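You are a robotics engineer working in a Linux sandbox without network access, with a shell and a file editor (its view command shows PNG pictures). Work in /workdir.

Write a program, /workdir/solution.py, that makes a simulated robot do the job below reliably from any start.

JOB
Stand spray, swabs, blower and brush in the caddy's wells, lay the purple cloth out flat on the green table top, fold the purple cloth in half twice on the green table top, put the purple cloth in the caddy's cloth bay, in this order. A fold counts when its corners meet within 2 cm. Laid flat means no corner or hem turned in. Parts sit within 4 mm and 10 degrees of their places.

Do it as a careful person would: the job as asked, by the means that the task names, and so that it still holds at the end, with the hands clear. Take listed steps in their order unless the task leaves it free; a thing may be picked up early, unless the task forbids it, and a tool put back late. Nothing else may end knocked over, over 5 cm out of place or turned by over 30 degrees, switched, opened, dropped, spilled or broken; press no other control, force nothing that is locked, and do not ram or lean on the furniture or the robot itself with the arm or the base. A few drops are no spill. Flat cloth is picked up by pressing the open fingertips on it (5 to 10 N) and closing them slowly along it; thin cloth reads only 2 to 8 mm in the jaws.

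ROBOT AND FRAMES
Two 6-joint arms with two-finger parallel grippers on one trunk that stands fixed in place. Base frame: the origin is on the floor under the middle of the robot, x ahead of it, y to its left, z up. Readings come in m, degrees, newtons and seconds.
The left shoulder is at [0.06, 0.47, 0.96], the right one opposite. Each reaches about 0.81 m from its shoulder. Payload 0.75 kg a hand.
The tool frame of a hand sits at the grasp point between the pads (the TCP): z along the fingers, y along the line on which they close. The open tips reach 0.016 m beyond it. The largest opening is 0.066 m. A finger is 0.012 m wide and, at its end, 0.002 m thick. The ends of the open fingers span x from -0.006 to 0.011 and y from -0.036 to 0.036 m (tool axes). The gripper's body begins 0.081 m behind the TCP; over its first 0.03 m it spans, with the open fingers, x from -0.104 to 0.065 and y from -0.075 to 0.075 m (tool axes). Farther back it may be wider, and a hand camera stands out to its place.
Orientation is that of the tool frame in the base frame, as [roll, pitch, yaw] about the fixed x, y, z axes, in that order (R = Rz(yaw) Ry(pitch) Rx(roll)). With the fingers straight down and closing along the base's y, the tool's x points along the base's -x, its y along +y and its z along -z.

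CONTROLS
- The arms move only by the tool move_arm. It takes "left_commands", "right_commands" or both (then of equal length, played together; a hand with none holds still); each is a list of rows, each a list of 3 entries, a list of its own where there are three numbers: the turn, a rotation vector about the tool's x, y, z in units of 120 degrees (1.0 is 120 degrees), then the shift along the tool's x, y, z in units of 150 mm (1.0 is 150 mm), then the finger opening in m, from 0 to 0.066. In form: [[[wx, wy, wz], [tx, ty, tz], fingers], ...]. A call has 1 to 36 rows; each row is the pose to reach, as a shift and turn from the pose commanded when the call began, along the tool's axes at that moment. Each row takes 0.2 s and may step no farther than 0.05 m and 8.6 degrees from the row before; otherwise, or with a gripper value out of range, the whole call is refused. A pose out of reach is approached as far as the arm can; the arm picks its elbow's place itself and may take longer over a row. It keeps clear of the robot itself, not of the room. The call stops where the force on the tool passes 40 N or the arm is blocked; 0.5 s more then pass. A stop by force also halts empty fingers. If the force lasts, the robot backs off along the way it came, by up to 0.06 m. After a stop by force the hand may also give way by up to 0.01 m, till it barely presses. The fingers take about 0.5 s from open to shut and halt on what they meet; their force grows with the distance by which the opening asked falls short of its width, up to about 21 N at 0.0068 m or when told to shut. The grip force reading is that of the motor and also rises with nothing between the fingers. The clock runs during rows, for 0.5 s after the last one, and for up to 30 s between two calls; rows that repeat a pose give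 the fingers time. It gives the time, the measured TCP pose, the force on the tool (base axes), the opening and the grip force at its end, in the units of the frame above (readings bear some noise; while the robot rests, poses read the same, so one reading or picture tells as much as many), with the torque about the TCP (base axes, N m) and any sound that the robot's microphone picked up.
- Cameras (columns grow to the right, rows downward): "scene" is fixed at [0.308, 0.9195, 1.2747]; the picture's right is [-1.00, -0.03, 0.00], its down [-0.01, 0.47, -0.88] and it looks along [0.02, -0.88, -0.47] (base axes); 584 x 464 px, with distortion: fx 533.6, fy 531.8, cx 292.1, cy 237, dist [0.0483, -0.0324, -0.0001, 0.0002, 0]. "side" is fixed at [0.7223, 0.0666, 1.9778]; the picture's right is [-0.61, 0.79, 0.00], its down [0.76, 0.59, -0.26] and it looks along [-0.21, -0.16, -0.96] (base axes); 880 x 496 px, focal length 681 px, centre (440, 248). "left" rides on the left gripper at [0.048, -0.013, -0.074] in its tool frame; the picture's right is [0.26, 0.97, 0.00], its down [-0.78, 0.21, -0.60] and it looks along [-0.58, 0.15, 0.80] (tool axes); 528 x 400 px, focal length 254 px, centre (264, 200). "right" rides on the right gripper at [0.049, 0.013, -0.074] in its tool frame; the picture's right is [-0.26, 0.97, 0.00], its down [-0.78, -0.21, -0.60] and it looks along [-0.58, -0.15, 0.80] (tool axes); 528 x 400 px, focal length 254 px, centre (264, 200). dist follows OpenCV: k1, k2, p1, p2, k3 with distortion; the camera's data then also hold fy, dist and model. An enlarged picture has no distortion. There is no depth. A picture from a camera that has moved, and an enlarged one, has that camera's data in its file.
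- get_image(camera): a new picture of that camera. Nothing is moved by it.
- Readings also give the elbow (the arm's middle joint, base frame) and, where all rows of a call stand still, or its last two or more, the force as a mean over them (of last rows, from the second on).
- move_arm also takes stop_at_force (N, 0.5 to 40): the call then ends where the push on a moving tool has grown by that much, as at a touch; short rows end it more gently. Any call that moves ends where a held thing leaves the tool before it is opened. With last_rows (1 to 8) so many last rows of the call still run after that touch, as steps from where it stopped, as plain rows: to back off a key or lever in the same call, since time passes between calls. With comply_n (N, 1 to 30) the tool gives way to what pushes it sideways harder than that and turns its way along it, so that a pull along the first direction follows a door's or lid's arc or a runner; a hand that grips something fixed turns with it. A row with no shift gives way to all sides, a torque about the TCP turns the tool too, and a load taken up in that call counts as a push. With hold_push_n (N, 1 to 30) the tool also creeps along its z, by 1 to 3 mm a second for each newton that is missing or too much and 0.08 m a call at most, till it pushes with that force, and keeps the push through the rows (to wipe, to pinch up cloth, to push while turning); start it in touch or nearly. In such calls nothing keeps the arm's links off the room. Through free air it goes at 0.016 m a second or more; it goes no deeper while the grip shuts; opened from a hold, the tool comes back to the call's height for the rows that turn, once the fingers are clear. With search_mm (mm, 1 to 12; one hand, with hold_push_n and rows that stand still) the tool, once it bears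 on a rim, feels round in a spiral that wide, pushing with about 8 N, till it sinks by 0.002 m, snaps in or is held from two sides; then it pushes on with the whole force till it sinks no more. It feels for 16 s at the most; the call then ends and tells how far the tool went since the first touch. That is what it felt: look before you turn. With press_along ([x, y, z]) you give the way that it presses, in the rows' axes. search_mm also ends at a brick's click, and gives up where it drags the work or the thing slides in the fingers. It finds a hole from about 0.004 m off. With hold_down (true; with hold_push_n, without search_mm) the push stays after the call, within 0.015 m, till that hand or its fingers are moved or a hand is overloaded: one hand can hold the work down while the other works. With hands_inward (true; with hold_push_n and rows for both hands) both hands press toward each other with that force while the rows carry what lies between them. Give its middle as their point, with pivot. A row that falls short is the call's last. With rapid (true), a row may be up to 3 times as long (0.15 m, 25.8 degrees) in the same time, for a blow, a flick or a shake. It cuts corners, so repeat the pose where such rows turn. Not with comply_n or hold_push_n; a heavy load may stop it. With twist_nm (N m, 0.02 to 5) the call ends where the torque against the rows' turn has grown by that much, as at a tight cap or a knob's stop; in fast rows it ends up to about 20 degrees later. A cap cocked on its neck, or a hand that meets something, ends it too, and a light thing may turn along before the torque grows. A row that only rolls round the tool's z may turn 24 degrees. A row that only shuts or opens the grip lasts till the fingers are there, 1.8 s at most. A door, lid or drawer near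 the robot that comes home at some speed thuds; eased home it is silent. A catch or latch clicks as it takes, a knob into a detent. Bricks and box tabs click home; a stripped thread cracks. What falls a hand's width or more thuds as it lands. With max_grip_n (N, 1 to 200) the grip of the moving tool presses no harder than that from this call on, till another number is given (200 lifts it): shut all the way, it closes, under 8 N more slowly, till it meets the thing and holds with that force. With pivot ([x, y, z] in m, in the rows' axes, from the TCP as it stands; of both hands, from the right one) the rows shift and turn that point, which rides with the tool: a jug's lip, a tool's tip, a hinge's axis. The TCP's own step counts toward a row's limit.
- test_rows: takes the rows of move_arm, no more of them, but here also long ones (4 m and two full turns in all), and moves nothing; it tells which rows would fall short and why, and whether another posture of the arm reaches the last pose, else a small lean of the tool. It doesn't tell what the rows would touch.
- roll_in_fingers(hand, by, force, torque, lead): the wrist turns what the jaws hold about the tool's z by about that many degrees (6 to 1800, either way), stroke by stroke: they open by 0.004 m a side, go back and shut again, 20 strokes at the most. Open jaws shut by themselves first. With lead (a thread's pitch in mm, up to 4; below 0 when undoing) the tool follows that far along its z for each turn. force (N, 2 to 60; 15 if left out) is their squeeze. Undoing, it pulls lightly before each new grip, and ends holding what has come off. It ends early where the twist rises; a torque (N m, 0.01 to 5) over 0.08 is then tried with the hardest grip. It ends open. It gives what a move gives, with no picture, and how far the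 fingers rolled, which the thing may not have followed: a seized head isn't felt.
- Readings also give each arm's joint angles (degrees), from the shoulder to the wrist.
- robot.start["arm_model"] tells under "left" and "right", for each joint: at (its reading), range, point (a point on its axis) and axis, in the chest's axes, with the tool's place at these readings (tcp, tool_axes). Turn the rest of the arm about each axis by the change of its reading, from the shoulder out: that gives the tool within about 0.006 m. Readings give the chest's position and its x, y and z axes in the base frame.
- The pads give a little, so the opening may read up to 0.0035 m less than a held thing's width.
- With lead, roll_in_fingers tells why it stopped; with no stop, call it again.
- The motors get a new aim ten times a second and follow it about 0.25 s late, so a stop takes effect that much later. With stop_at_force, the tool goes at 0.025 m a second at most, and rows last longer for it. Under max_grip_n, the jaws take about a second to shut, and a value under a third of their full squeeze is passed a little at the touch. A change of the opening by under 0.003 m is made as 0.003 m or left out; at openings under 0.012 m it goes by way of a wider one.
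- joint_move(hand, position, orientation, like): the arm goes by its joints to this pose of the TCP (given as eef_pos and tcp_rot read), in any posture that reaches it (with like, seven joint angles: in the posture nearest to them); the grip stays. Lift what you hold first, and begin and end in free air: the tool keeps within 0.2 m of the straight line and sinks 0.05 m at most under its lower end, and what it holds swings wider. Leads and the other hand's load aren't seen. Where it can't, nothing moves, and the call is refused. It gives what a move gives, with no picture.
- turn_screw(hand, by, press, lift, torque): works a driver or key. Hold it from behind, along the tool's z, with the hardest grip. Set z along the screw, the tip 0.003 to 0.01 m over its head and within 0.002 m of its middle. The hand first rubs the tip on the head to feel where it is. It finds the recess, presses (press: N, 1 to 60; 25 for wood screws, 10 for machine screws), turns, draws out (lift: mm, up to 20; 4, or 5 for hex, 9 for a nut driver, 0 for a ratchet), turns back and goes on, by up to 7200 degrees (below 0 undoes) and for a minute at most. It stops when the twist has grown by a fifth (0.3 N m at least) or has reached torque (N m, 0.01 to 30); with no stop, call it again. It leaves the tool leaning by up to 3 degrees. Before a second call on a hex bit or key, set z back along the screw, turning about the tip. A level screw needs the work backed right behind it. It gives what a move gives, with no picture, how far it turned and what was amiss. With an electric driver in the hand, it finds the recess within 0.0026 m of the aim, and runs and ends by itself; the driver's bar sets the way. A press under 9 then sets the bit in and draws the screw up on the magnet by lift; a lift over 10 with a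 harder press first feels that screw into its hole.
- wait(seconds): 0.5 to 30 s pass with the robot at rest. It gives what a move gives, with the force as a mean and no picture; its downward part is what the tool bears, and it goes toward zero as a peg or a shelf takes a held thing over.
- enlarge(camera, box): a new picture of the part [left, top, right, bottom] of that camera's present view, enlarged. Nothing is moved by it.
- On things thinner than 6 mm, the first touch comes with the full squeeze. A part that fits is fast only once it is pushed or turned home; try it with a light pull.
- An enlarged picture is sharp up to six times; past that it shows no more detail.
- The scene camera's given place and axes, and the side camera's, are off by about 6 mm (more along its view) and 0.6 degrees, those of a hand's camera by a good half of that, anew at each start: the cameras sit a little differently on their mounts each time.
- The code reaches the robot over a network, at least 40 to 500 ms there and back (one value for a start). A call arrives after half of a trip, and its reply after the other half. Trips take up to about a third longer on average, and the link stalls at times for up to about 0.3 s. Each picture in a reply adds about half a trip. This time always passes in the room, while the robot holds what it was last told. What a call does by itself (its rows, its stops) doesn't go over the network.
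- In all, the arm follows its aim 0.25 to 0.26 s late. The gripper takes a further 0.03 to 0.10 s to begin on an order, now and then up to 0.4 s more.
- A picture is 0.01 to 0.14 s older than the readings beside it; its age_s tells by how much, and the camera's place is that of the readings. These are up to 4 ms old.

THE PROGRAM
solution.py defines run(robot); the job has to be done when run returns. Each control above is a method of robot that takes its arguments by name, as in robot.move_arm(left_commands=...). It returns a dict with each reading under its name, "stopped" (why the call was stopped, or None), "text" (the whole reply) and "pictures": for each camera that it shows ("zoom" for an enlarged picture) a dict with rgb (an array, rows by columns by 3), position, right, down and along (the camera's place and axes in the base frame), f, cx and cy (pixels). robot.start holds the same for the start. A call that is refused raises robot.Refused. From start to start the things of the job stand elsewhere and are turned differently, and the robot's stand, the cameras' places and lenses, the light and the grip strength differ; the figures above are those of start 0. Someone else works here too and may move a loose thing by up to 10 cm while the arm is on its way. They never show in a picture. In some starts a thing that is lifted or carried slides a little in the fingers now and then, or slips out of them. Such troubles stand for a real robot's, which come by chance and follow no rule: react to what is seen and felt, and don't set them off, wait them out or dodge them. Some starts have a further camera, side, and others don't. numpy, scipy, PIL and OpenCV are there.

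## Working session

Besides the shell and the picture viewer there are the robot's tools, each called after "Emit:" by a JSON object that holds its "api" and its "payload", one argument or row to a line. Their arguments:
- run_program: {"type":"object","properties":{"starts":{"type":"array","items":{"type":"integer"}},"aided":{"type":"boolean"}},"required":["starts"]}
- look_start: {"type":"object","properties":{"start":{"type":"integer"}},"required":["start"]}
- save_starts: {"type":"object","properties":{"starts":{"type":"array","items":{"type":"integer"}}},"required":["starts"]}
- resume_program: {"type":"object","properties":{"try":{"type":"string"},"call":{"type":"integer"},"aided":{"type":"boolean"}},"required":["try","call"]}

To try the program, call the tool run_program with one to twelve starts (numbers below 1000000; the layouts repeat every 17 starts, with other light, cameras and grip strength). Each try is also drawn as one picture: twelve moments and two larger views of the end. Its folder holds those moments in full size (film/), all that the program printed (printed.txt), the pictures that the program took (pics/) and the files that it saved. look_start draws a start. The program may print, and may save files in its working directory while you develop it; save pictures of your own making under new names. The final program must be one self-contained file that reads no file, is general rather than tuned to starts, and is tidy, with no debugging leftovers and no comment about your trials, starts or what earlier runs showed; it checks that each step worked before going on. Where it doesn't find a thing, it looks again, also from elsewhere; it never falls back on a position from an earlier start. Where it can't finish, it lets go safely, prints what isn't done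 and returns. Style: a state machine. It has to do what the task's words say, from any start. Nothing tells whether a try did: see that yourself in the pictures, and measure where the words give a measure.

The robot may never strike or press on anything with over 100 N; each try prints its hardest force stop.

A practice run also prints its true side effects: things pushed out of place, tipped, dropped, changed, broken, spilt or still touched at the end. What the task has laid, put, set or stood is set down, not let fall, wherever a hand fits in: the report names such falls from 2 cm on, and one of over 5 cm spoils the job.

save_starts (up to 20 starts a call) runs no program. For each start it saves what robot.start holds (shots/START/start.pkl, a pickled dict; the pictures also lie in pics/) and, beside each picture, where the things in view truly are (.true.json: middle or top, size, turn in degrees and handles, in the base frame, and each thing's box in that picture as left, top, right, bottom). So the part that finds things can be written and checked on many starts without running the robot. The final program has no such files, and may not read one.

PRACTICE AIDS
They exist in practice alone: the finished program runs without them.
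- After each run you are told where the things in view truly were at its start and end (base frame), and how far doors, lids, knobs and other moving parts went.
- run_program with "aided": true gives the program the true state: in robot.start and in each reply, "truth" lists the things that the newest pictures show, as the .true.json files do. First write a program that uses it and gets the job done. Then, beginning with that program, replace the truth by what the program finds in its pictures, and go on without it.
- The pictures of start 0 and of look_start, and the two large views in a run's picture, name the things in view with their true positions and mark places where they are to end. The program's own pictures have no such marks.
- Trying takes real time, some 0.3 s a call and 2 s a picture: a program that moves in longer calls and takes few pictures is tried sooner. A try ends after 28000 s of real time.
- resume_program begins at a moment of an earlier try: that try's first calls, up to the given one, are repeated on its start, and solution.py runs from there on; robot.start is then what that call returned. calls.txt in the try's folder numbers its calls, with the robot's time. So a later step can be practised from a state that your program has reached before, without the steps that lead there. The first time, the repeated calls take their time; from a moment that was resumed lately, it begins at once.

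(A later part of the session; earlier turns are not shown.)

```bash
cd /workdir && cat src/z_job.py && cat exp/full.py && cat build.py && cat src/dev.py
```

```text
# ------------------------------------------------------------------ the job

class Job:
    """The state machine. Each state is a method that returns the next state, or None at the end."""

    def __init__(self, robot):
        self.site = Site(Rig(robot))
        self.stocker = Stocker(self.site)
        self.hands = ClothHands(self.site)
        self.spreader = Spreader(self.hands)
        self.folder = Folder(self.spreader)
        self.name = self.near = None    # the thing that is being put away, and where it was last
        self.cloth = self.sheet = None  # the cloth as it was last seen
        self.folds = 0                  # how many folds were begun since it lay flat
        self.stowed = False
        self.visits = collections.Counter()

    def count(self, what, limit):
        """Gives up when the same thing has been tried too often."""
        self.visits[what] += 1
        if self.visits[what] > limit:
            raise GiveUp(f"too many tries to {what}")

    def run(self, state):
        while state:
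            DEV.state(self, state)  # DEV
            try:
                state = state()
            except GiveUp as reason:
                print("giving up:", reason)
                state = self.give_up
            except (Trouble, ArithmeticError, LookupError, ValueError) as trouble:
                print("trouble:", trouble)
                None if isinstance(trouble, Trouble) else DEV.show(_tb.format_exc())  # DEV
                state = self.recover

    def survey(self):
        self.site.survey()
        self.stocker.take_stock()
        return self.next_thing

    def next_thing(self):
        self.name = next((name for name in SHAPES if name not in self.stocker.seated), None)
        if self.name is None:
            return self.finish if self.stowed else self.inspect
        self.near = None
        return self.pick if self.name in self.site.things else self.seek

    def seek(self):
        self.count(f"find the {self.name}", 8)
        self.stocker.seek(self.name, self.near)
        return self.pick

    def pick(self):
        self.count(f"pick up the {self.name}", 9)
        thing = self.site.things[self.name]
        self.near = thing.along(0.04)
        hand, grasp = self.stocker.plan_pick(thing)
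        DEV.show("   grasp", hand, "yaw %.0f lean %.0f" % (lean_and_yaw(grasp.R)[1], np.degrees(norm(lean_and_yaw(grasp.R)[0]))))  # DEV
        return self.seat if self.stocker.pick(hand, self.name, grasp) else self.seek

    def seat(self):
        stocker = self.stocker
        for _ in range(2):
            goal = stocker.fit_to_seat(stocker.hand, stocker.held)
            if goal is None:
                break
            stocker.carry(goal)
            if stocker.seat():
                stocker.let_go()
                return self.check_seat
        return self.set_aside

    def check_seat(self):
        stocker, well = self.stocker, self.site.caddy.well(self.name)
        if stocker.is_seated(self.name, self.site.look("left")) or stocker.is_seated(self.name, stocker.glance(well)):
            stocker.seated.append(self.name)
            return self.next_thing
        self.near = well
        return self.seek

    def set_aside(self):
        """Puts the held thing down where it can be taken with a better grasp."""
        stocker = self.stocker
        near = self.site.arms[stocker.hand].pose.p
        goal = (stocker.fit_to_stand(stocker.hand, stocker.held, near)
                or stocker.fit_to_lay(stocker.hand, stocker.held, near))
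        if goal is None:
            raise GiveUp(f"there is no place to put the {self.name} down")
        self.near = goal.p
        stocker.set_down(goal)
        return self.seek

    def recover(self):
        """After a stop or a loss: goes on from what the hand now holds."""
        self.count("recover", 25)
        stocker = self.stocker
        if self.site.table is None:
            return self.survey
        if self.name is None:
            self.spreader.put_down()
            return self.check_wells if self.stowed else self.inspect
        if stocker.hand and self.site.arms[stocker.hand].width > 0.003:
            stocker.feel_and_see()
            stocker.lift(0.06)
            return self.seat
        if stocker.hand:
            self.near = self.site.arms[stocker.hand].pose.p
            stocker.hand = stocker.held = None
        for hand, arm in self.site.arms.items():
            if arm.pose.tip[2] < Site.SAFE_Z - 0.02:
                self.site.rig.go(hand, arm.drawn_in(stocker.backed_off(self.site.rig.aimed(hand), 0.12)), step=0.025)
        thing = self.site.things.get(self.name)
        if thing and norm((thing.foot - self.site.caddy.well(self.name))[:2]) < 0.01:
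            return self.check_seat
        return self.seek

    def inspect(self):
        """Looks at the cloth, and goes on from the shape that it has."""
        self.count("get the cloth into shape", 45)
        self.cloth = self.hands.scan(flat=self.folds > 0)
        self.sheet = Sheet(self.cloth)
        DEV.sheet(self.site, self.sheet)  # DEV
        if self.site.caddy.beyond_bay(self.cloth.middle[None])[0] < 0:
            return self.check_bay
        while self.folds and not self.sheet.folded(self.folds):
            self.folds -= 1
        if self.folds:
            return self.fold if self.folds == 1 else self.stow
        if self.spreader.rough_corners(self.sheet):
            return self.smooth
        return self.fold if self.sheet.flat else self.spread

    def spread(self):
        self.spreader.open_out(self.cloth)
        return self.inspect

    def smooth(self):
        self.spreader.smooth(self.cloth, self.sheet)
        return self.inspect

    def fold(self):
        self.folds += 1
        (self.folder.fold_once if self.folds == 1 else self.folder.fold_again)(self.sheet)
        return self.inspect

    def stow(self):
        self.folder.stow(self.sheet)
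        return self.check_bay

    def check_bay(self):
        self.count("put the cloth in the bay", 6)
        self.cloth = self.hands.scan(flat=True, hand="left", z=CLOTH_Z + Caddy.FLOOR_Z)
        self.stocker.follow_caddy(self.cloth.views[0])
        self.sheet = Sheet(self.cloth)
        beyond = self.site.caddy.beyond_bay(self.cloth.outline)
        DEV.sheet(self.site, self.sheet); DEV.show("   beyond bay %.4f" % beyond.max(), self.site.caddy.place)  # DEV
        if beyond.min() > 0:
            return self.inspect
        self.stowed = self.folds == 2 and beyond.max() < 0.004 and self.sheet.folded(2)
        return self.check_wells if self.stowed else self.fetch

    def fetch(self):
        self.folds = 0
        self.folder.fetch(self.cloth)
        return self.inspect

    def check_wells(self):
        """Makes sure that the work with the cloth has left the four things in their wells."""
        stocker, doubtful = self.stocker, list(self.stocker.seated)
        for aside in (80, 0, 40, -40):
            wells = [self.site.caddy.well(name) for name in doubtful]
            view = wells and stocker.glance(np.mean(wells, 0), (aside, 0))
            doubtful = [name for name in doubtful if view and not stocker.is_seated(name, view)]
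        for name in doubtful:
            stocker.look_for_stray(name)
        return self.next_thing

    def finish(self):
        for hand in HANDS:
            self.site.park(hand)
        return None

    def give_up(self):
        """Lets go safely and tells what is not done."""
        for step in self.set_aside if self.stocker.hand else self.spreader.put_down, self.finish:
                step()
        undone = [f"the {name} is not in its well" for name in SHAPES if name not in self.stocker.seated]
        undone += ["the cloth is not folded twice"] * (self.folds < 2) + ["the cloth is not in its bay"] * (not self.stowed)
        print("not done:", "; ".join(undone) or "the last check")
        return None


def run(robot):
    job = Job(robot)
    job.run(job.survey)
MINUTES=50
def print(*a,**k):
    with open('log.txt','a') as f: _bi.print(*a,file=f)
def dev_job(robot):
    robot=Spy(robot); DEV.attach(robot); DEV.t0=_time.time(); DEV.deadline=DEV.t0+60*MINUTES; DEV.trail=[]
    DEV.fixed={c:dict({k:v for k,v in p.items() if k!='rgb'},shape=p['rgb'].shape[:2]) for c,p in robot.start['pictures'].items()}
    return robot,Job(robot)
def dev_state_hook(job,state):
    site=job.site
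    if site.table is not None:
        DEV.centre=np.array([(site.table.low[0]+site.table.high[0])/2-.03,site.caddy.pose.p[1]-.36,.74])
        if state.__name__=='inspect' and 'inspect' not in DEV.trail: DEV.keep('state',dev_state(site))
    DEV.trail.append(state.__name__)
    print(state.__name__,job.name or '','call',DEV.calls,'t',DEV.time,'real %.1f'%((_time.time()-DEV.t0)/60))
DEV.state=dev_state_hook
def run(robot):
    robot,job=dev_job(robot); end='done'
    try: job.run(job.survey)
    except GiveUp as e: end='GIVEUP %s'%e
    except TimeUp: end='TIMEUP'
    except Exception: end='CRASH'; print(_tb.format_exc())
    cloth=[s for s in DEV.trail if s in('spread','smooth','fold','stow','recover','fetch','give_up')]
    _bi.print(end,len(job.stocker.seated),' '.join(cloth),'calls',DEV.calls,'real %.0f'%((_time.time()-DEV.t0)/60)); print('END',end)
"""build.py [--final] [--state (embeds states/*.pkl)] [exp.py]: joins src/ into solution.py"""
import sys,glob,re,base64,zlib,pickle
a=sys.argv[1:]; final='--final' in a; state=None
if '--state' in a: state=base64.b64encode(zlib.compress(pickle.dumps([pickle.load(open(f,'rb')) for f in glob.glob('/workdir/states/*.pkl')]))).decode()
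exp=[x for x in a if x.endswith('.py')]
parts=[open(f).read().rstrip()+'\n' for f in sorted(glob.glob('/workdir/src/[a-z]_*.py'))]
s='\n\n'.join(parts)
if final: s=''.join(l for l in s.splitlines(True) if not l.rstrip().endswith('# DEV'))
else:
    s+='\n\nSTATE=%r\n'%state+open('/workdir/src/dev.py').read()
    for e in exp: s+='\n\n'+open(e).read()
open('/workdir/solution.py','w').write(s); compile(s,'solution.py','exec'); print('built',len(s.splitlines()),'lines')
import time as _time, builtins as _bi, traceback as _tb
class TimeUp(BaseException): pass
import pickle as _pickle, base64 as _b64, zlib as _zlib
np.set_printoptions(precision=4, suppress=True, linewidth=220)
class _Dev:
    def __init__(s): s.calls=0; s.time=0; s.truth={}; s.n=0; s.log=[]; s.t=0
    def attach(s, robot):
        s.robot=robot; s.fixed=None
        for t in robot.start.get('truth',[]): s.truth[t['name']]=t
    def show(s,*a): print(*a, flush=True)
    def snap(s, tag, cam='side', centre=None, half=0.33):
        p=s.fixed.get(cam)
        if p is None: return
        v=View(dict(p,rgb=np.zeros((1,1,3),'u1'))); H,W=p['shape']
        c=np.array(centre if centre is not None else s.centre)
        q=v.project(np.array([c+[a*half*.75,b*half*.75,z] for a in(-1,1) for b in(-1,1) for z in ((0,) if cam=='side' else (0,.3))]))
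        lo=np.clip(q.min(0),0,[W,H]); hi=np.clip(q.max(0),0,[W,H])
        r=s.robot.enlarge(camera=cam,box=[int(lo[0]),int(lo[1]),int(hi[0]),int(hi[1])])
        for t in r.get('truth',[]): s.truth[t['name']]=t
        z=View(r['pictures']['zoom']); im=z.rgb
        if cam=='side':
            g=np.linspace(half,-half,440); im=z.sample(im,np.stack(np.broadcast_arrays(c[0]+g[:,None],c[1]+g[None],.745),-1))
        else: im=cv2.resize(im,(556,440))
        s.save(tag,im)
        t=s.truth.get('purple cloth')
        if t and 'truth' in r: print('  snap',s.n-1,tag,np.array(t['own_corners']).tolist(),t['lies_open'],t['top_z'],{k:v for k,v in t.items() if k not in('name','centre','corners','top_z','own_corners','lies_open','box')})
    def save(s,tag,im):
        cv2.imwrite('d%03d_%s.png'%(s.n,tag),np.clip(im,0,255).astype('u1')[...,::-1] if im.ndim==3 else np.clip(im,0,255).astype('u1')); s.n+=1
    def view(s,tag,v,**extra):
        d=dict(png=cv2.imencode('.png',v.rgb)[1],p=v.pose.p,R=v.pose.R,f=v.f,centre=v.centre,hidden=np.packbits(v.hidden),truth=dict(s.truth),**extra)
        if hasattr(v,'hand'): d.update(hp=v.hand.p,hR=v.hand.R,q=v.q,width=v.width,arm=v.arm.name,rp=v.read.p,rR=v.read.R,balance=getattr(v,'balance',None))
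        s.t+=1; s.keep('v%03d_%s'%(s.t,tag),d)
    def keep(s,name,obj):
        open(name+'.pkl','wb').write(_pickle.dumps(obj))
DEV=_Dev()
def dev_state(site):
    st=site.rig.robot.start if not hasattr(site,'start0') else site.start0
    st0={k:v for k,v in st.items() if k not in('pictures','text')}; st0['pictures']={c:dict({k:v for k,v in p.items() if k!='rgb'},shape=p['rgb'].shape[:2] if 'shape' not in p else p['shape'],rgb=np.zeros((1,1,3),'u1')) for c,p in st['pictures'].items()}
    return dict(start=st0,errors={h:a.errors for h,a in site.arms.items()},caddy=site.caddy.place,table=(site.table.low,site.table.high),fingers={h:np.packbits(m) for h,m in site.fingers.items()},balance=site.balance)
def dev_site(robot):
    """A surveyed Site: from the embedded state when resuming, else by surveying."""
    DEV.attach(robot)
    if STATE is None or robot.start.get('time_s',1)==0:
        DEV.fixed={c:dict({k:v for k,v in p.items() if k!='rgb'},shape=p['rgb'].shape[:2]) for c,p in robot.start['pictures'].items()}
        site=Site(Rig(robot)); site.survey(); DEV.keep('state',dev_state(site))
    else:
        here=np.array(robot.get_image(camera='scene')['pictures']['scene']['position']); now=robot.start
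        S=min(_pickle.loads(_zlib.decompress(_b64.b64decode(STATE))),key=lambda S:norm(S['start']['pictures']['scene']['position']-here))
        for h in HANDS: S['start']['pictures'][h]['rgb']=np.zeros((400,528,3),'u1')
        class _R: start=S['start']
        rig=Rig(_R); rig.robot=robot
        if 'left_eef_pos' not in now: now=robot.wait(seconds=.5)
        rig.note(now); site=Site(rig); site.start0=S['start']; DEV.fixed=S['start']['pictures']
        for h,a in rig.arms.items():
            a.errors=S['errors'][h]; a.aim=a.read; a.opening=OPEN if a.width>.06 else (0.0 if now[h+'_finger_force']>3 or a.width<.008 else a.width)
            site.fingers[h]=np.unpackbits(S['fingers'][h])[:400*528].reshape(400,528)>0
        site.balance=S.get('balance',site.balance); site.caddy=Caddy(*S['caddy']); site.table=Table.__new__(Table); site.table.low,site.table.high=S['table']; DEV.keep('state',S)
    DEV.centre=np.array([(site.table.low[0]+site.table.high[0])/2-.03,site.caddy.pose.p[1]-.44,.74])
    return site
def load_view(path):
    d=_pickle.load(open(path,'rb')); v=View.__new__(View); v.rgb=cv2.imdecode(d['png'],1); v.pose=Pose(d['p'],d['R']); v.f=d['f']; v.centre=d['centre']
    H,W=v.rgb.shape[:2]; v.hidden=np.unpackbits(d['hidden'])[:H*W].reshape(H,W)>0; v.d=d
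    v.balance=d.get('balance'); v.balance=np.ones(3,'f') if v.balance is None else v.balance; v.paints=None
    if 'hp' in d: v.hand=Pose(d['hp'],d['hR']); v.q=d['q']; v.width=d['width']; v.read=Pose(d['rp'],d['rR'])
    return v
def dev_foot(tag,fp,site=None,marks=(),size=440):
    im=np.clip(np.where(fp.seen[0][...,None],fp.pictures[0],np.where(fp.seen[-1][...,None],fp.pictures[-1],fp.pictures[len(fp.pictures)//2]))*1.25,0,255).astype('u1').copy()
    px=lambda p:tuple(np.round((np.asarray(p)[:2]-fp.origin)/fp.cell).astype(int))
    if fp.found:
        for p,b in list(zip(fp.outline,fp.blur))[::2]: cv2.circle(im,px(p),1,(255,255,255) if b<.003 else (255,128,0) if b<.006 else (255,0,0),-1)
    if site is not None and 'purple cloth' in DEV.truth:
        for p in DEV.mine(site,DEV.truth['purple cloth']['own_corners']): cv2.circle(im,px(p),5,(255,255,0),1)
    for a,b in marks: cv2.arrowedLine(im,px(a),px(b),(0,255,255),2,tipLength=.1)
    im=np.ascontiguousarray(im.transpose(1,0,2)[::-1,::-1]); n=im.shape[0]
    for c in (fp.corners if fp.found else []):
        q=n-1-np.array(px(c.tip))[::-1]; cv2.putText(im,'%d'%(c.quality*100),tuple(int(t) for t in q-[6,4]),0,.5,(255,40,40),2 if c.quality>.2 else 1)
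    DEV.save(tag,cv2.resize(im,(size,size),interpolation=cv2.INTER_AREA))
def _mine(site,p):
    if 'yellow cleaning caddy' in DEV.truth: c=DEV.truth['yellow cleaning caddy']['centre']
    else: c=np.round((site.caddy.place[:2]-[0,.04])/.05)*.05+[0,.04]
    return site.caddy.pose.point(np.array(p)-[c[0],c[1],.74])
DEV.mine=_mine; DEV.foot=dev_foot
TN={'spray':'blue spray bottle','swabs':'white swab pot','blower':'red dust blower','brush':'dusting brush'}
class Spy:
    def __init__(s,r): s.r=r; s.start=r.start; s.Refused=r.Refused; s.n=0
    def __getattr__(s,n):
        f=getattr(s.r,n)
        def g(**k):
            if _time.time()>getattr(DEV,'deadline',1e18): raise TimeUp()
            o=f(**k); s.n+=1; DEV.calls=s.n
            if isinstance(o,dict):
                for t in o.get('truth',[]) or []: DEV.truth[t['name']]=t
                DEV.time=o.get('time_s',getattr(DEV,'time',0))
                snd=[l for l in o.get('text','').splitlines() if 'sound' in l or 'heard' in l]
                if o.get('stopped') or snd: print('   !!',n,str(o.get('stopped'))[:110],snd)
            return o
        return g
def _things(site,names):
    o=[]
    for n in names:
        t=DEV.truth.get(TN[n]); th=site.things[n]
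        o.append('%s %.2f %s'%(n,th.fit,((th.along(th.shape.height/2)-DEV.mine(site,t['centre']))*1e3).round().astype(int) if t else th.foot.round(3)))
    print('   notice',' | '.join(o))
def _offset(n):
    t=DEV.truth.get(TN[n]); c=DEV.truth.get('yellow cleaning caddy')
    if not t or not c: return ''
    w=Caddy(*c['centre'][:2],np.radians(c['yaw']+90)).well(n)
    return 'true %s %s'%(((np.array(t['centre'])-[0,0,SHAPES[n].height/2]-w)*1e3).round().astype(int),t['tilt'])
DEV.things=_things; DEV.offset=_offset

def _scanned(site,fp,views,tag='scan'):
    for v in views: DEV.view(tag,v,scan=DEV.n,caddy=site.caddy.place,table=(site.table.low,site.table.high))
    t=DEV.truth.get('purple cloth'); DEV.foot(tag,fp,site)
    if not fp.found: print('   scan: nothing'); return
    print('   %s d%03d area %.2f'%(tag,DEV.n-1,fp.area/CLOTH_SIDE**2),'' if not len(fp.unseen) else 'PART%d'%len(fp.unseen),*([] if not t else ['open',t['lies_open'],(DEV.mine(site,t['own_corners'])*1e3-[0,0,740]).round().astype(int).tolist()]))
def _which(site,c):
    t=DEV.truth.get('purple cloth')
    if not t: return 'q%.2f'%c.quality
    d=np.linalg.norm(DEV.mine(site,t['own_corners'])[:,:2]-c.tip,axis=1); return '#%d+%d q%.2f'%(d.argmin(),d.min()*1e3,c.quality)
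DEV.scanned=_scanned; DEV.which=_which

def _sheet(site,s):
    t=DEV.truth.get('purple cloth'); r=lambda a:(np.array(a)*1e3).round().astype(int).tolist()
    if s.fill>.85 and s.sides.min()>.12: print('     sheet',r(s.sides),'fill %.2f'%s.fill,'lacks',r(s.lacks),'raised',r(s.raised),'at',r(s.corners[s.corners.sum(1).argmin()]),*([] if not t else ['pairs',sorted(r([norm(np.subtract(a,b)) for a,b in itertools.combinations(t['own_corners'],2)]))]))
def _way(F,way):
    if not getattr(DEV,'ways',0): return
    for pair in way: print('     ',*['%s y%4.0f l%3.0f %s%s'%((p.tip*1e3-[0,0,740]).round().astype(int),lean_and_yaw(p.R)[1],np.degrees(norm(lean_and_yaw(p.R)[0])),'' if F.hands.clear(p,0.) else 'HIT',''if F.site.allows(h,p,opening=0.,margin=1.4) else 'FAR') for h,p in zip(HANDS,pair)],'' if F.hands.apart(*pair) else 'CLASH')
DEV.sheet=_sheet; DEV.way=_way

def _moved(H,tag):
    """True shifts of the corners across the ridge since the hands pressed, and their distances from the ridge line."""
    if 'purple cloth' not in DEV.truth: return
    DEV.robot.get_image(camera='scene'); C=DEV.mine(H.site,DEV.truth['purple cloth']['own_corners'])[:,:2]
    a,b=(arm.pose.tip[:2] for arm in H.arms.values()); n=direction(heading(b-a)+90); d=(C-a)@n; o=np.lexsort((d,((C-a)@(b-a)/norm(b-a)**2>.5)))
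    if tag is None: DEV.order=o
    print('      ',tag or 'pressed',(d[DEV.order]*1e3).round().astype(int),'w',[x.width for x in H.arms.values()])
DEV.moved=_moved
```

```bash
cd /workdir && cat src/f_cloth.py
```

```text
# ------------------------------------------------------------------ handling the cloth

class ClothHands:
    """What the hands can do with cloth: look at it, pinch, drag, smooth and carry it."""

    GAP = 0.04      # the opening with which cloth is pinched
    PUSH = 8        # how hard the fingertips press on it
    LEANS = (0, 10, -10, 20, -20, 30, -30, 37, -35, 43)
    WAYS = np.array([unit(at(direction(a), z)) for a in range(0, 360, 15) for z in (-0.7, 0.0, 0.7)])

    def __init__(self, site):
        self.site, self.rig, self.arms = site, site.rig, site.arms
        self.seen = None        # the cloth's footprint at the last scan
        self.middle = None      # where it should be now

    # ---- looking

    def overhead(self, hand, target, aside, height):
        """A pose from which the hand's camera looks down on the target between the open fingers."""
        arm = self.arms[hand]
        line = arm.mount.R @ unit([0, 0.2, 1])
        for h, ahead in itertools.product(np.arange(height, 0.2, -0.04), (0, 0.04, 0.08)):
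            eye = at(target + aside * h + (ahead, 0), TABLE_Z + h)
            for yaw in (150, 120, 90, -90, -120, -150, 0):
                R = hand_axes(arm.bearing(eye) + yaw)
                R = swing(R @ line, at(target, TABLE_Z) - eye) @ R
                pose = Pose(eye - R @ arm.mount.p, R)
                if self.site.allows(hand, pose):
                    return pose
        return None

    def locate(self, hand):
        """A rough footprint from one picture: from over the cloth's last place, else from anywhere."""
        table = self.site.table
        centre = (table.low + table.high) / 2
        places = [centre + (0, dy) for dy in (-0.14, -0.32, 0.05, 0.25)]
        for place in places if self.middle is None else [self.middle] + places:
            for _ in range(3):
                pose = self.overhead(hand, place, np.array([-0.35, 0.0]), 0.5)
                if pose is None:
                    break
                self.site.travel(hand, pose, opening=OPEN)
                rough = Footprint([self.site.look(hand)], place, 0.42, cell=0.003)
                if not rough.found:
                    break
                if norm(rough.middle - place) < 0.07:
                    return rough
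                place = rough.middle
        raise Trouble("the cloth is not to be seen")

    def look_down(self, hand, target, aside, rim):
        """An enlarged picture of a rim of points from over a target, as a list that is empty if there is none."""
        pose = self.overhead(hand, target, aside, np.clip(2.2 * np.linalg.norm(rim - target, axis=1).max(), 0.36, 0.5))
        if pose is None:
            return []
        self.site.travel(hand, pose)
        return [self.site.look(hand, np.c_[rim, np.full(len(rim), CLOTH_Z)])]

    def scan(self, flat=False, hand="right", z=CLOTH_Z):
        """The cloth's footprint, from three sides; and from more if a part of it stayed hidden."""
        self.site.use(hand)
        cloth = self.locate(hand)
        rim = cloth.rim(0.025)
        views = [self.site.look(hand, np.c_[rim, np.full(len(rim), CLOTH_Z)])]
        for side in (300, 60):
            views += self.look_down(hand, cloth.middle, 0.27 * direction(side) - (0.06, 0), rim)
        for more in (0.03, 0.05, None):
            area = cloth.middle, np.linalg.norm(rim - cloth.middle, axis=1).max() + 0.02
            cloth = Footprint(views, *area, z=z)
            if not cloth.found:
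                raise Trouble("the cloth is not to be seen")
            if len(cloth.unseen) < 6 or more is None:
                break
            rim = cloth.rim(more)
            views += self.look_down(hand, (cloth.middle + 2 * cloth.unseen[len(cloth.unseen) // 2]) / 3, np.array([-0.2, 0]), rim)
        if flat or cloth.area > 0.6 * CLOTH_SIDE ** 2:
            cloth = Footprint(cloth.registered_views(), *area, z=z)
        DEV.scanned(self.site, cloth, views)  # DEV
        self.seen, self.middle = cloth, cloth.middle
        return cloth

    def make_sure(self, hand):
        """Checks that as much of the cloth's outline as the hand's camera shows is still where it was."""
        view = self.site.look(hand)
        rims = [np.c_[rim, np.full(len(rim), self.seen.z)] for rim in map(self.seen.rim, (-0.012, 0.014))]
        shown = np.min([view.sample(~view.hidden, rim[None]) for rim in rims], 0) > 0.99
        inner, outer = (view.sample(purpleness(view), rim[None]) > 0.5 for rim in rims)
        bare = view.sample(is_green(view.rgb), rims[0][None]) > 0.5
        wrong = (shown & (bare & ~inner | outer)).sum()
        DEV.show("      sure", hand, wrong, shown.sum())  # DEV
        if wrong > 4 + 0.3 * shown.sum():
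            raise Trouble("the cloth has been moved")

    # ---- poses

    def clear(self, pose, opening):
        """Whether the hand keeps off the caddy and the things, and its body off the table."""
        skin = hand_skin(opening)
        points, body = pose.point(skin), skin[:, 2] < -0.05
        solids = [self.site.caddy, *self.site.things.values()]
        return (points[body, 2].min() > TABLE_Z + 0.012 and all(solid.gap(points[body]) > 0.008 for solid in solids)
                and all(solid.gap(points) > 0.003 for solid in solids))

    def apart(self, *poses):
        """Whether the two hands, in these poses, keep off each other and off each other's forearm."""
        skins = [pose.point(hand_skin(self.GAP)) for pose in poses]
        if ((skins[1] @ self.WAYS.T).min(0) - (skins[0] @ self.WAYS.T).max(0)).max() < 0.012:
            return False
        for arm, pose, skin in zip(self.arms.values(), poses, skins[::-1]):
            q = arm.solve(pose)
            joints = arm.chain(arm.q if q is None else q)[1]
            if np.linalg.norm(np.linspace(joints[2], joints[4], 12)[:, None] - skin, axis=2).min() < 0.06:
                return False
        return True

    def can_press(self, hand, places, axes, gap=GAP):
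        """Whether both fingertips can be pressed on the table at all of these places."""
        poses = [tip_pose(at(place, TABLE_Z + 0.005), axes) for place in places]
        return all(self.site.table.inset(pose.tip + np.outer((-gap, gap), axes[:, 1]) / 2).min() > 0.008
                   and self.clear(pose, gap)
                   and self.site.allows(hand, pose.shifted(-0.013 * UP), pose.shifted(0.04 * UP), opening=gap, margin=1.5)
                   for pose in poses)

    def levels(self, hand, places, yaw, gap=GAP):
        """The axes of this yaw with which the hand can press on the places, the steepest first."""
        return (R for R in (hand_axes(yaw, lean) for lean in self.LEANS) if self.can_press(hand, places, R, gap))

    def level_like(self, hand, places, axes, gap=GAP):
        """The axes nearest to the given ones with which the hand can press on the places, or None."""
        yaw = lean_and_yaw(axes)[1]
        options = [hand_axes(yaw + by, lean) for by in (-24, -12, 0, 12, 24) for lean in self.LEANS]
        options.sort(key=lambda R: norm(R[:, 2] - axes[:, 2]) ** 2 + 3 * norm(R[:, 1] - axes[:, 1]) ** 2)
        return next((R for R in options if self.can_press(hand, places, R, gap)), None)

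    def aloft(self, hand, tip, axes):
        """The pose with the shut fingers at a point, leaning from these axes and raised no more than is needed."""
        arm = self.arms[hand]
        way = at(direction(arm.bearing(tip) - 90), 0)
        leaning = [turn(np.radians(lean) * way) @ axes for lean in sorted(range(-32, 81, 4), key=abs)]
        leaning = [R for R in leaning if R[2, 2] < -0.15]
        poses = (tip_pose(tip + by * UP, R) for by in np.arange(0, 0.06, 0.006) for R in leaning)
        pose = next((pose for pose in poses if arm.spans(pose) and self.clear(pose, 0.0)
                     and self.site.allows(hand, pose, opening=0.0, margin=1.5)), None)
        return pose or arm.drawn_in(tip_pose(tip + max(TABLE_Z + 0.12 - tip[2], 0) * UP, leaning[-1]))

    def both_aloft(self, tips, axes):
        way = at(direction(heading(tips[1] - tips[0]) - 90), 0)
        for tilt in np.radians(np.arange(0, 41, 5)):
            poses = [self.aloft(hand, tip, turn(side * tilt * way) @ R)
                     for hand, tip, R, side in zip(HANDS, tips, axes, (1, -1))]
            if self.apart(*poses):
                break
        return poses

    def pinches(self, hand, corner, yaws):
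        """Ways to pinch a corner, given yaws with their costs, the best first: (cost, pose on the table)."""
        for cost, yaw in sorted(yaws):
            x, y = direction(yaw), direction(yaw + 90)
            place = corner.tip + sum(hem * (0.005 + (self.GAP / 2 + 0.002) * abs(y @ hem) + 0.007 * abs(x @ hem))
                                     for hem in corner.hems)
            for R in itertools.islice(self.levels(hand, [place], yaw), 4):
                yield cost + (1 - R[2, 2] ** 2) * 2, tip_pose(at(place, TABLE_Z), R)

    # ---- one hand

    def giving(self, hand):
        """The way in which the arm gives when the table pushes its fingers up. Pressed against it, they do not slide."""
        reach = self.arms[hand].pose.tip - self.arms[hand].shoulder
        return unit(UP + at(unit(reach[:2]), 0) * min(1.25 * -reach[2] / norm(reach[:2]), 0.6))

    def bear(self, hand, rows, push):
        along = -self.giving(hand) @ self.arms[hand].aim.R
        return self.rig.send({hand: rows}, hold_push_n=push, press_along=along.tolist())

    def pressing(self, hand, rows, push):
        """Plays rows of (level shift and turn, opening) while the fingertips press on the table."""
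        start = self.arms[hand].aim
        for _ in range(4):
            start = Pose(at(start.p, self.arms[hand].aim.p[2]), start.R)
            stopped = self.bear(hand, [(tip_pose(start.tip + at(move, 0), spin(sum(move[2:])) @ start.R), opening)
                                       for move, opening in rows], push)
            if not stopped:
                return
            # Cloth that shifts under the fingertips can end the call as a lost load would.
            row = re.search(r"row (\d+).*left the tool", stopped)
            if row is None:
                break
            rows = rows[min(int(row[1]), len(rows)) - 1:]
        raise Trouble(f"the {hand} hand was stopped on the cloth ({stopped})")

    def approach(self, hand, pose, opening):
        """Brings the hand over a pose on the table."""
        if norm(self.rig.aimed(hand).tip - pose.tip - 0.05 * UP) > 0.003 or self.arms[hand].opening != opening:
            self.site.travel(hand, pose.shifted(0.05 * UP), opening=opening, height=TABLE_Z + 0.1)

    def touch(self, hand, pose, opening, push, within=0.004):
        """Comes down on a pose on the table, anew if it would miss it along the jaws, and presses."""
        arm = self.arms[hand]
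        self.approach(hand, pose, opening)
        low = pose.shifted((0.003 + 0.008 * norm(pose.R[:2, 2])) * UP + 0.004 * self.giving(hand))
        arm.aim = arm.read
        self.site.move(hand, low, step=0.02)
        for _ in range(3):
            miss = low.tip - arm.pose.tip
            if abs(miss @ pose.R[:, 1]) < within and norm(miss) < max(within, 0.005):
                break
            aimed = self.rig.aimed(hand)
            again = tip_pose(aimed.tip + miss, low.R @ arm.pose.R.T @ aimed.R)
            self.site.move(hand, arm.drawn_in(again.shifted(0.035 * UP)), again, step=0.02)
        self.pressing(hand, [((0, 0), opening)] * 6, push)

    def even_out(self, *hands):
        """Rocks tilted, pressing hands toward level until the torque tells that their higher fingertips bear too."""
        arms = {hand: self.arms[hand] for hand in hands}
        sides = {hand: np.sign(arm.pose.R[2, 1]) for hand, arm in arms.items()}
        axes = {hand: sides[hand] * unit(np.cross(UP, arm.pose.R[:, 1])) for hand, arm in arms.items()}
        torques = {hand: [] for hand in hands}
        for by in [0.012] + [0.005] * 20:
            self.rig.send({hand: [(tip_pose(arm.aim.tip, turn(by * axes[hand]) @ arm.aim.R), arm.opening)]
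                           for hand, arm in arms.items()})
            for hand, arm in list(arms.items()):
                torques[hand].append(-arm.torque @ axes[hand])
                if torques[hand][-1] > np.median(torques[hand]) + 3.3 * arm.opening or sides[hand] * arm.pose.R[2, 1] < -0.015:
                    DEV.show("      level", hand, "%.4f" % arm.pose.R[2, 1], np.round(torques[hand], 2))  # DEV
                    del arms[hand]
            if not arms:
                break

    def rise(self, by, *hands):
        ways = {}
        for hand in hands:
            arm = self.arms[hand]
            relieved = self.rig.aimed(hand).shifted((0.02 if arm.pressed else 0.0) * self.giving(hand))
            ways[hand] = [arm.drawn_in(relieved), arm.drawn_in(relieved.shifted(by * UP))]
        self.rig.follow(ways, 0.025)
        for arm in map(self.arms.get, hands):
            arm.aim = arm.read

    def hover(self, *hands):
        """Raises pressing hands until their fingertips are just clear of the cloth."""
        starts = {hand: self.arms[hand].pose.tip for hand in hands}
        for by in [0.012] + [0.004] * 8:
            low = [hand for hand in hands if self.arms[hand].pose.tip[2] < starts[hand][2] + 0.0015]
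            if not low:
                break
            self.rig.follow({hand: [self.rig.aimed(hand).shifted(by * self.giving(hand))] for hand in low})

    def holds(self, hand):
        return self.arms[hand].opening == 0 and self.arms[hand].width > 0.0012

    def pinch(self, hand, pose, inward):
        """Pinches up the cloth at a pose on the table; if that fails, a little farther in."""
        for deeper in (0.0, 0.004, 0.012):
            self.touch(hand, pose.shifted(at(deeper * inward, 0)), self.GAP, self.PUSH)
            self.pressing(hand, [((0, 0), opening) for opening in np.linspace(self.GAP, 0, 4)[1:]], self.PUSH)
            self.rise(0.02, hand)
            DEV.show("   pinch", hand, pose.tip[:2].round(3), "yaw %.0f lean %.0f" % (lean_and_yaw(pose.R)[1], np.degrees(norm(lean_and_yaw(pose.R)[0]))), self.arms[hand].width)  # DEV
            if self.holds(hand):
                return
        raise Trouble(f"the {hand} hand got no hold of the cloth")

    def unpinch(self, hand, outward):
        """Lets go while pressing, which spreads the pleat again. Only the outer jaw moves."""
        jaw = self.arms[hand].pose.R[:2, 1]
        away = jaw * np.sign(jaw @ outward) / 2 + 0.1 * outward
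        self.pressing(hand, [((0, 0), 0.0)] * 6, 6)
        self.pressing(hand, [(away * w, w) for w in np.r_[np.linspace(0.014, self.GAP + 0.006, 4), self.GAP + 0.006]], 6)

    def release(self, *hands):
        """Opens shut fingers just a little, so that they push no cloth aside, and raises them."""
        shut = [hand for hand in hands if self.arms[hand].opening < 0.02]
        if shut:
            self.rig.set_fingers(dict.fromkeys(shut, 0.02), rows=2)
        self.rise(0.08, *hands)

    def pressable(self, places, yaws, gap, turning=0):
        """A hand that can press on these places, turning on the way to the last, and its axes; or None."""
        for hand in HANDS[::-1]:
            for yaw in sorted(yaws, key=lambda yaw: abs(wrap(yaw + turning / 2 - self.arms[hand].bearing(places[0])))):
                for R in self.levels(hand, places[:1], yaw, gap):
                    if self.can_press(hand, places[-1:], spin(turning) @ R, gap):
                        return hand, R
        return None

    def slide(self, hand, by, turning=0):
        """Slides and turns the cloth on which the hand presses, and lifts the hand."""
        arm = self.arms[hand]
        goal = arm.pose.tip[:2] + by
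        for angle in turning, 0:
            rest = goal - arm.pose.tip[:2]
            count = min(int(max(norm(rest) / 0.012, abs(angle) / 4)) + 1, 36)
            if norm(rest) > 0.004 or angle:
                self.pressing(hand, [(np.r_[rest, angle] * (i + 1) / count, arm.opening) for i in range(count)], 3)
        self.rise(0.04, hand)

    def drag(self, start, by, turning=0):
        """Presses on a spot of the cloth and slides it over the table, as far as one hand gets."""
        for share in (1, 0.7, 0.4):
            found = self.pressable([start, start + share * by], range(0, 360, 30), self.GAP, share * turning)
            if found:
                self.site.use(found[0])
                self.touch(found[0], tip_pose(at(start, TABLE_Z), found[1]), self.GAP, 3, within=0.01)
                self.slide(found[0], share * by, share * turning)
                self.middle = self.middle + share * by
                return
        raise Trouble("no hand gets to that part of the cloth")

    def smooth(self, place, outward):
        """One fingertip pins the cloth at a place while the other sweeps outward just over it. Returns whether it could."""
        for way in heading(outward) + np.array([0, 20, -20, 40, -40]):
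            out = direction(way)
            found = self.pressable([place + OPEN / 2 * out], (way + 90, way - 90), OPEN)
            if found and self.can_press(found[0], [place], found[1], 0.0):
                hand, R = found[0], turn(np.radians(3) * np.cross(at(out, 0), UP)) @ found[1]
                self.site.use(hand)
                self.touch(hand, tip_pose(at(place, TABLE_Z), R), 0.0, 4)
                self.pressing(hand, [(out * w / 2, w) for w in np.r_[np.linspace(0, OPEN, 9)[1:], OPEN]], 4)
                self.rise(0.04, hand)
                return True
        return False

    # ---- both hands

    def together(self, pairs, step=0.03, **options):
        """Takes both hands, with the cloth, through pairs of poses."""
        stopped = self.rig.follow({hand: [pair[i] for pair in pairs] for i, hand in enumerate(HANDS)}, step, **options)
        if stopped or not all(map(self.holds, HANDS)):
            raise Trouble(f"the cloth was not carried to the end ({stopped or 'it slipped out'})")

    def make_way(self):
        """Takes the right hand to where it waits for the left one to take hold."""
        tip = at((self.site.table.low[0] + 0.13, self.site.caddy.pose.p[1] - 0.55), TABLE_Z + 0.25)
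        self.site.travel("right", self.aloft("right", tip, hand_axes(0)))

    def part(self):
        """Takes the hands a little way from each other, and up."""
        away = at(unit((self.arms["left"].pose.tip - self.arms["right"].pose.tip)[:2]), 0)
        self.rig.follow({hand: [self.arms[hand].drawn_in(self.rig.aimed(hand).shifted(by * away + 0.02 * UP))]
                         for hand, by in zip(HANDS, (0.02, -0.07))}, 0.02)

    def narrow(self, width, rows, still):
        """Narrows both hands. Where `still` gives a way, they follow their jaws on that side, which stay in place."""
        return self.rig.send({hand: [(arm.aim.shifted(at(still, 0) * (arm.opening - w) / 2), w)
                                     for w in np.linspace(arm.opening, width, rows + 1)[1:]]
                              for hand, arm in self.arms.items()})

    def gather(self, width, still, push):
        """Narrows both pressing hands to a width, and presses anew whenever that is cut short."""
        for _ in range(4):
            rows = round((max(arm.opening for arm in self.arms.values()) - width) / 0.005)
            if rows < 1 or not self.narrow(width, rows, still):
                return
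            DEV.show("        cut short at", [a.width for a in self.arms.values()], [a.force for a in self.arms.values()])  # DEV
            for hand, arm in self.arms.items():
                self.pressing(hand, [((0, 0), max(arm.width, width))] * 6, push)

    def pinch_ridge(self, poses, gap, within=0.0015, still=(0, 0), push=PUSH):
        """Both hands pinch at once, which raises a straight ridge between them. They shut just clear of the table."""
        self.make_way()
        self.approach("left", poses[0], gap)
        self.make_sure("left")
        for hand, pose in zip(HANDS, poses):
            self.touch(hand, pose, gap, push, within)
        self.even_out(*HANDS)
        DEV.show("   ridge", *[(((a.pose.tip - p.tip) * 1e3).round(1), "yaw %.0f lean %.0f slope %.3f" % (lean_and_yaw(p.R)[1], np.degrees(norm(lean_and_yaw(p.R)[0])), a.pose.R[2, 1]), a.force) for a, p in zip(self.arms.values(), poses)]); DEV.moved(self, None)  # DEV
        self.gather(0.017, still, push)
        DEV.moved(self, "gathered")  # DEV
        self.hover(*HANDS)
        for width, rows in ((0.007, 3), (0.003, 1), (0.0, 1)):
            self.rig.set_fingers(dict.fromkeys(HANDS, width), rows)
        DEV.moved(self, "shut"); DEV.snap("ridge")  # DEV
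        self.rise(0.02, *HANDS)
        if not all(map(self.holds, HANDS)):
            raise Trouble("a hand got no hold of the cloth")

    def span(self):
        return norm(self.arms["left"].pose.tip - self.arms["right"].pose.tip)

    def stretch(self):
        """Draws the right hand away from the left until the cloth between them is taut. Returns their distance."""
        arm = self.arms["right"]
        for _ in range(7):
            was, away = self.span(), unit(arm.pose.tip - self.arms["left"].pose.tip)
            self.rig.send({"right": [(arm.aim, 0.0)] * 14}, hold_push_n=2, press_along=(away @ arm.aim.R).tolist())
            if self.span() < was + 0.02:
                break
        DEV.show("   stretch %.3f %.3f" % (was, self.span()))  # DEV
        for arm in self.arms.values():
            arm.aim = arm.read
        return self.span()
```

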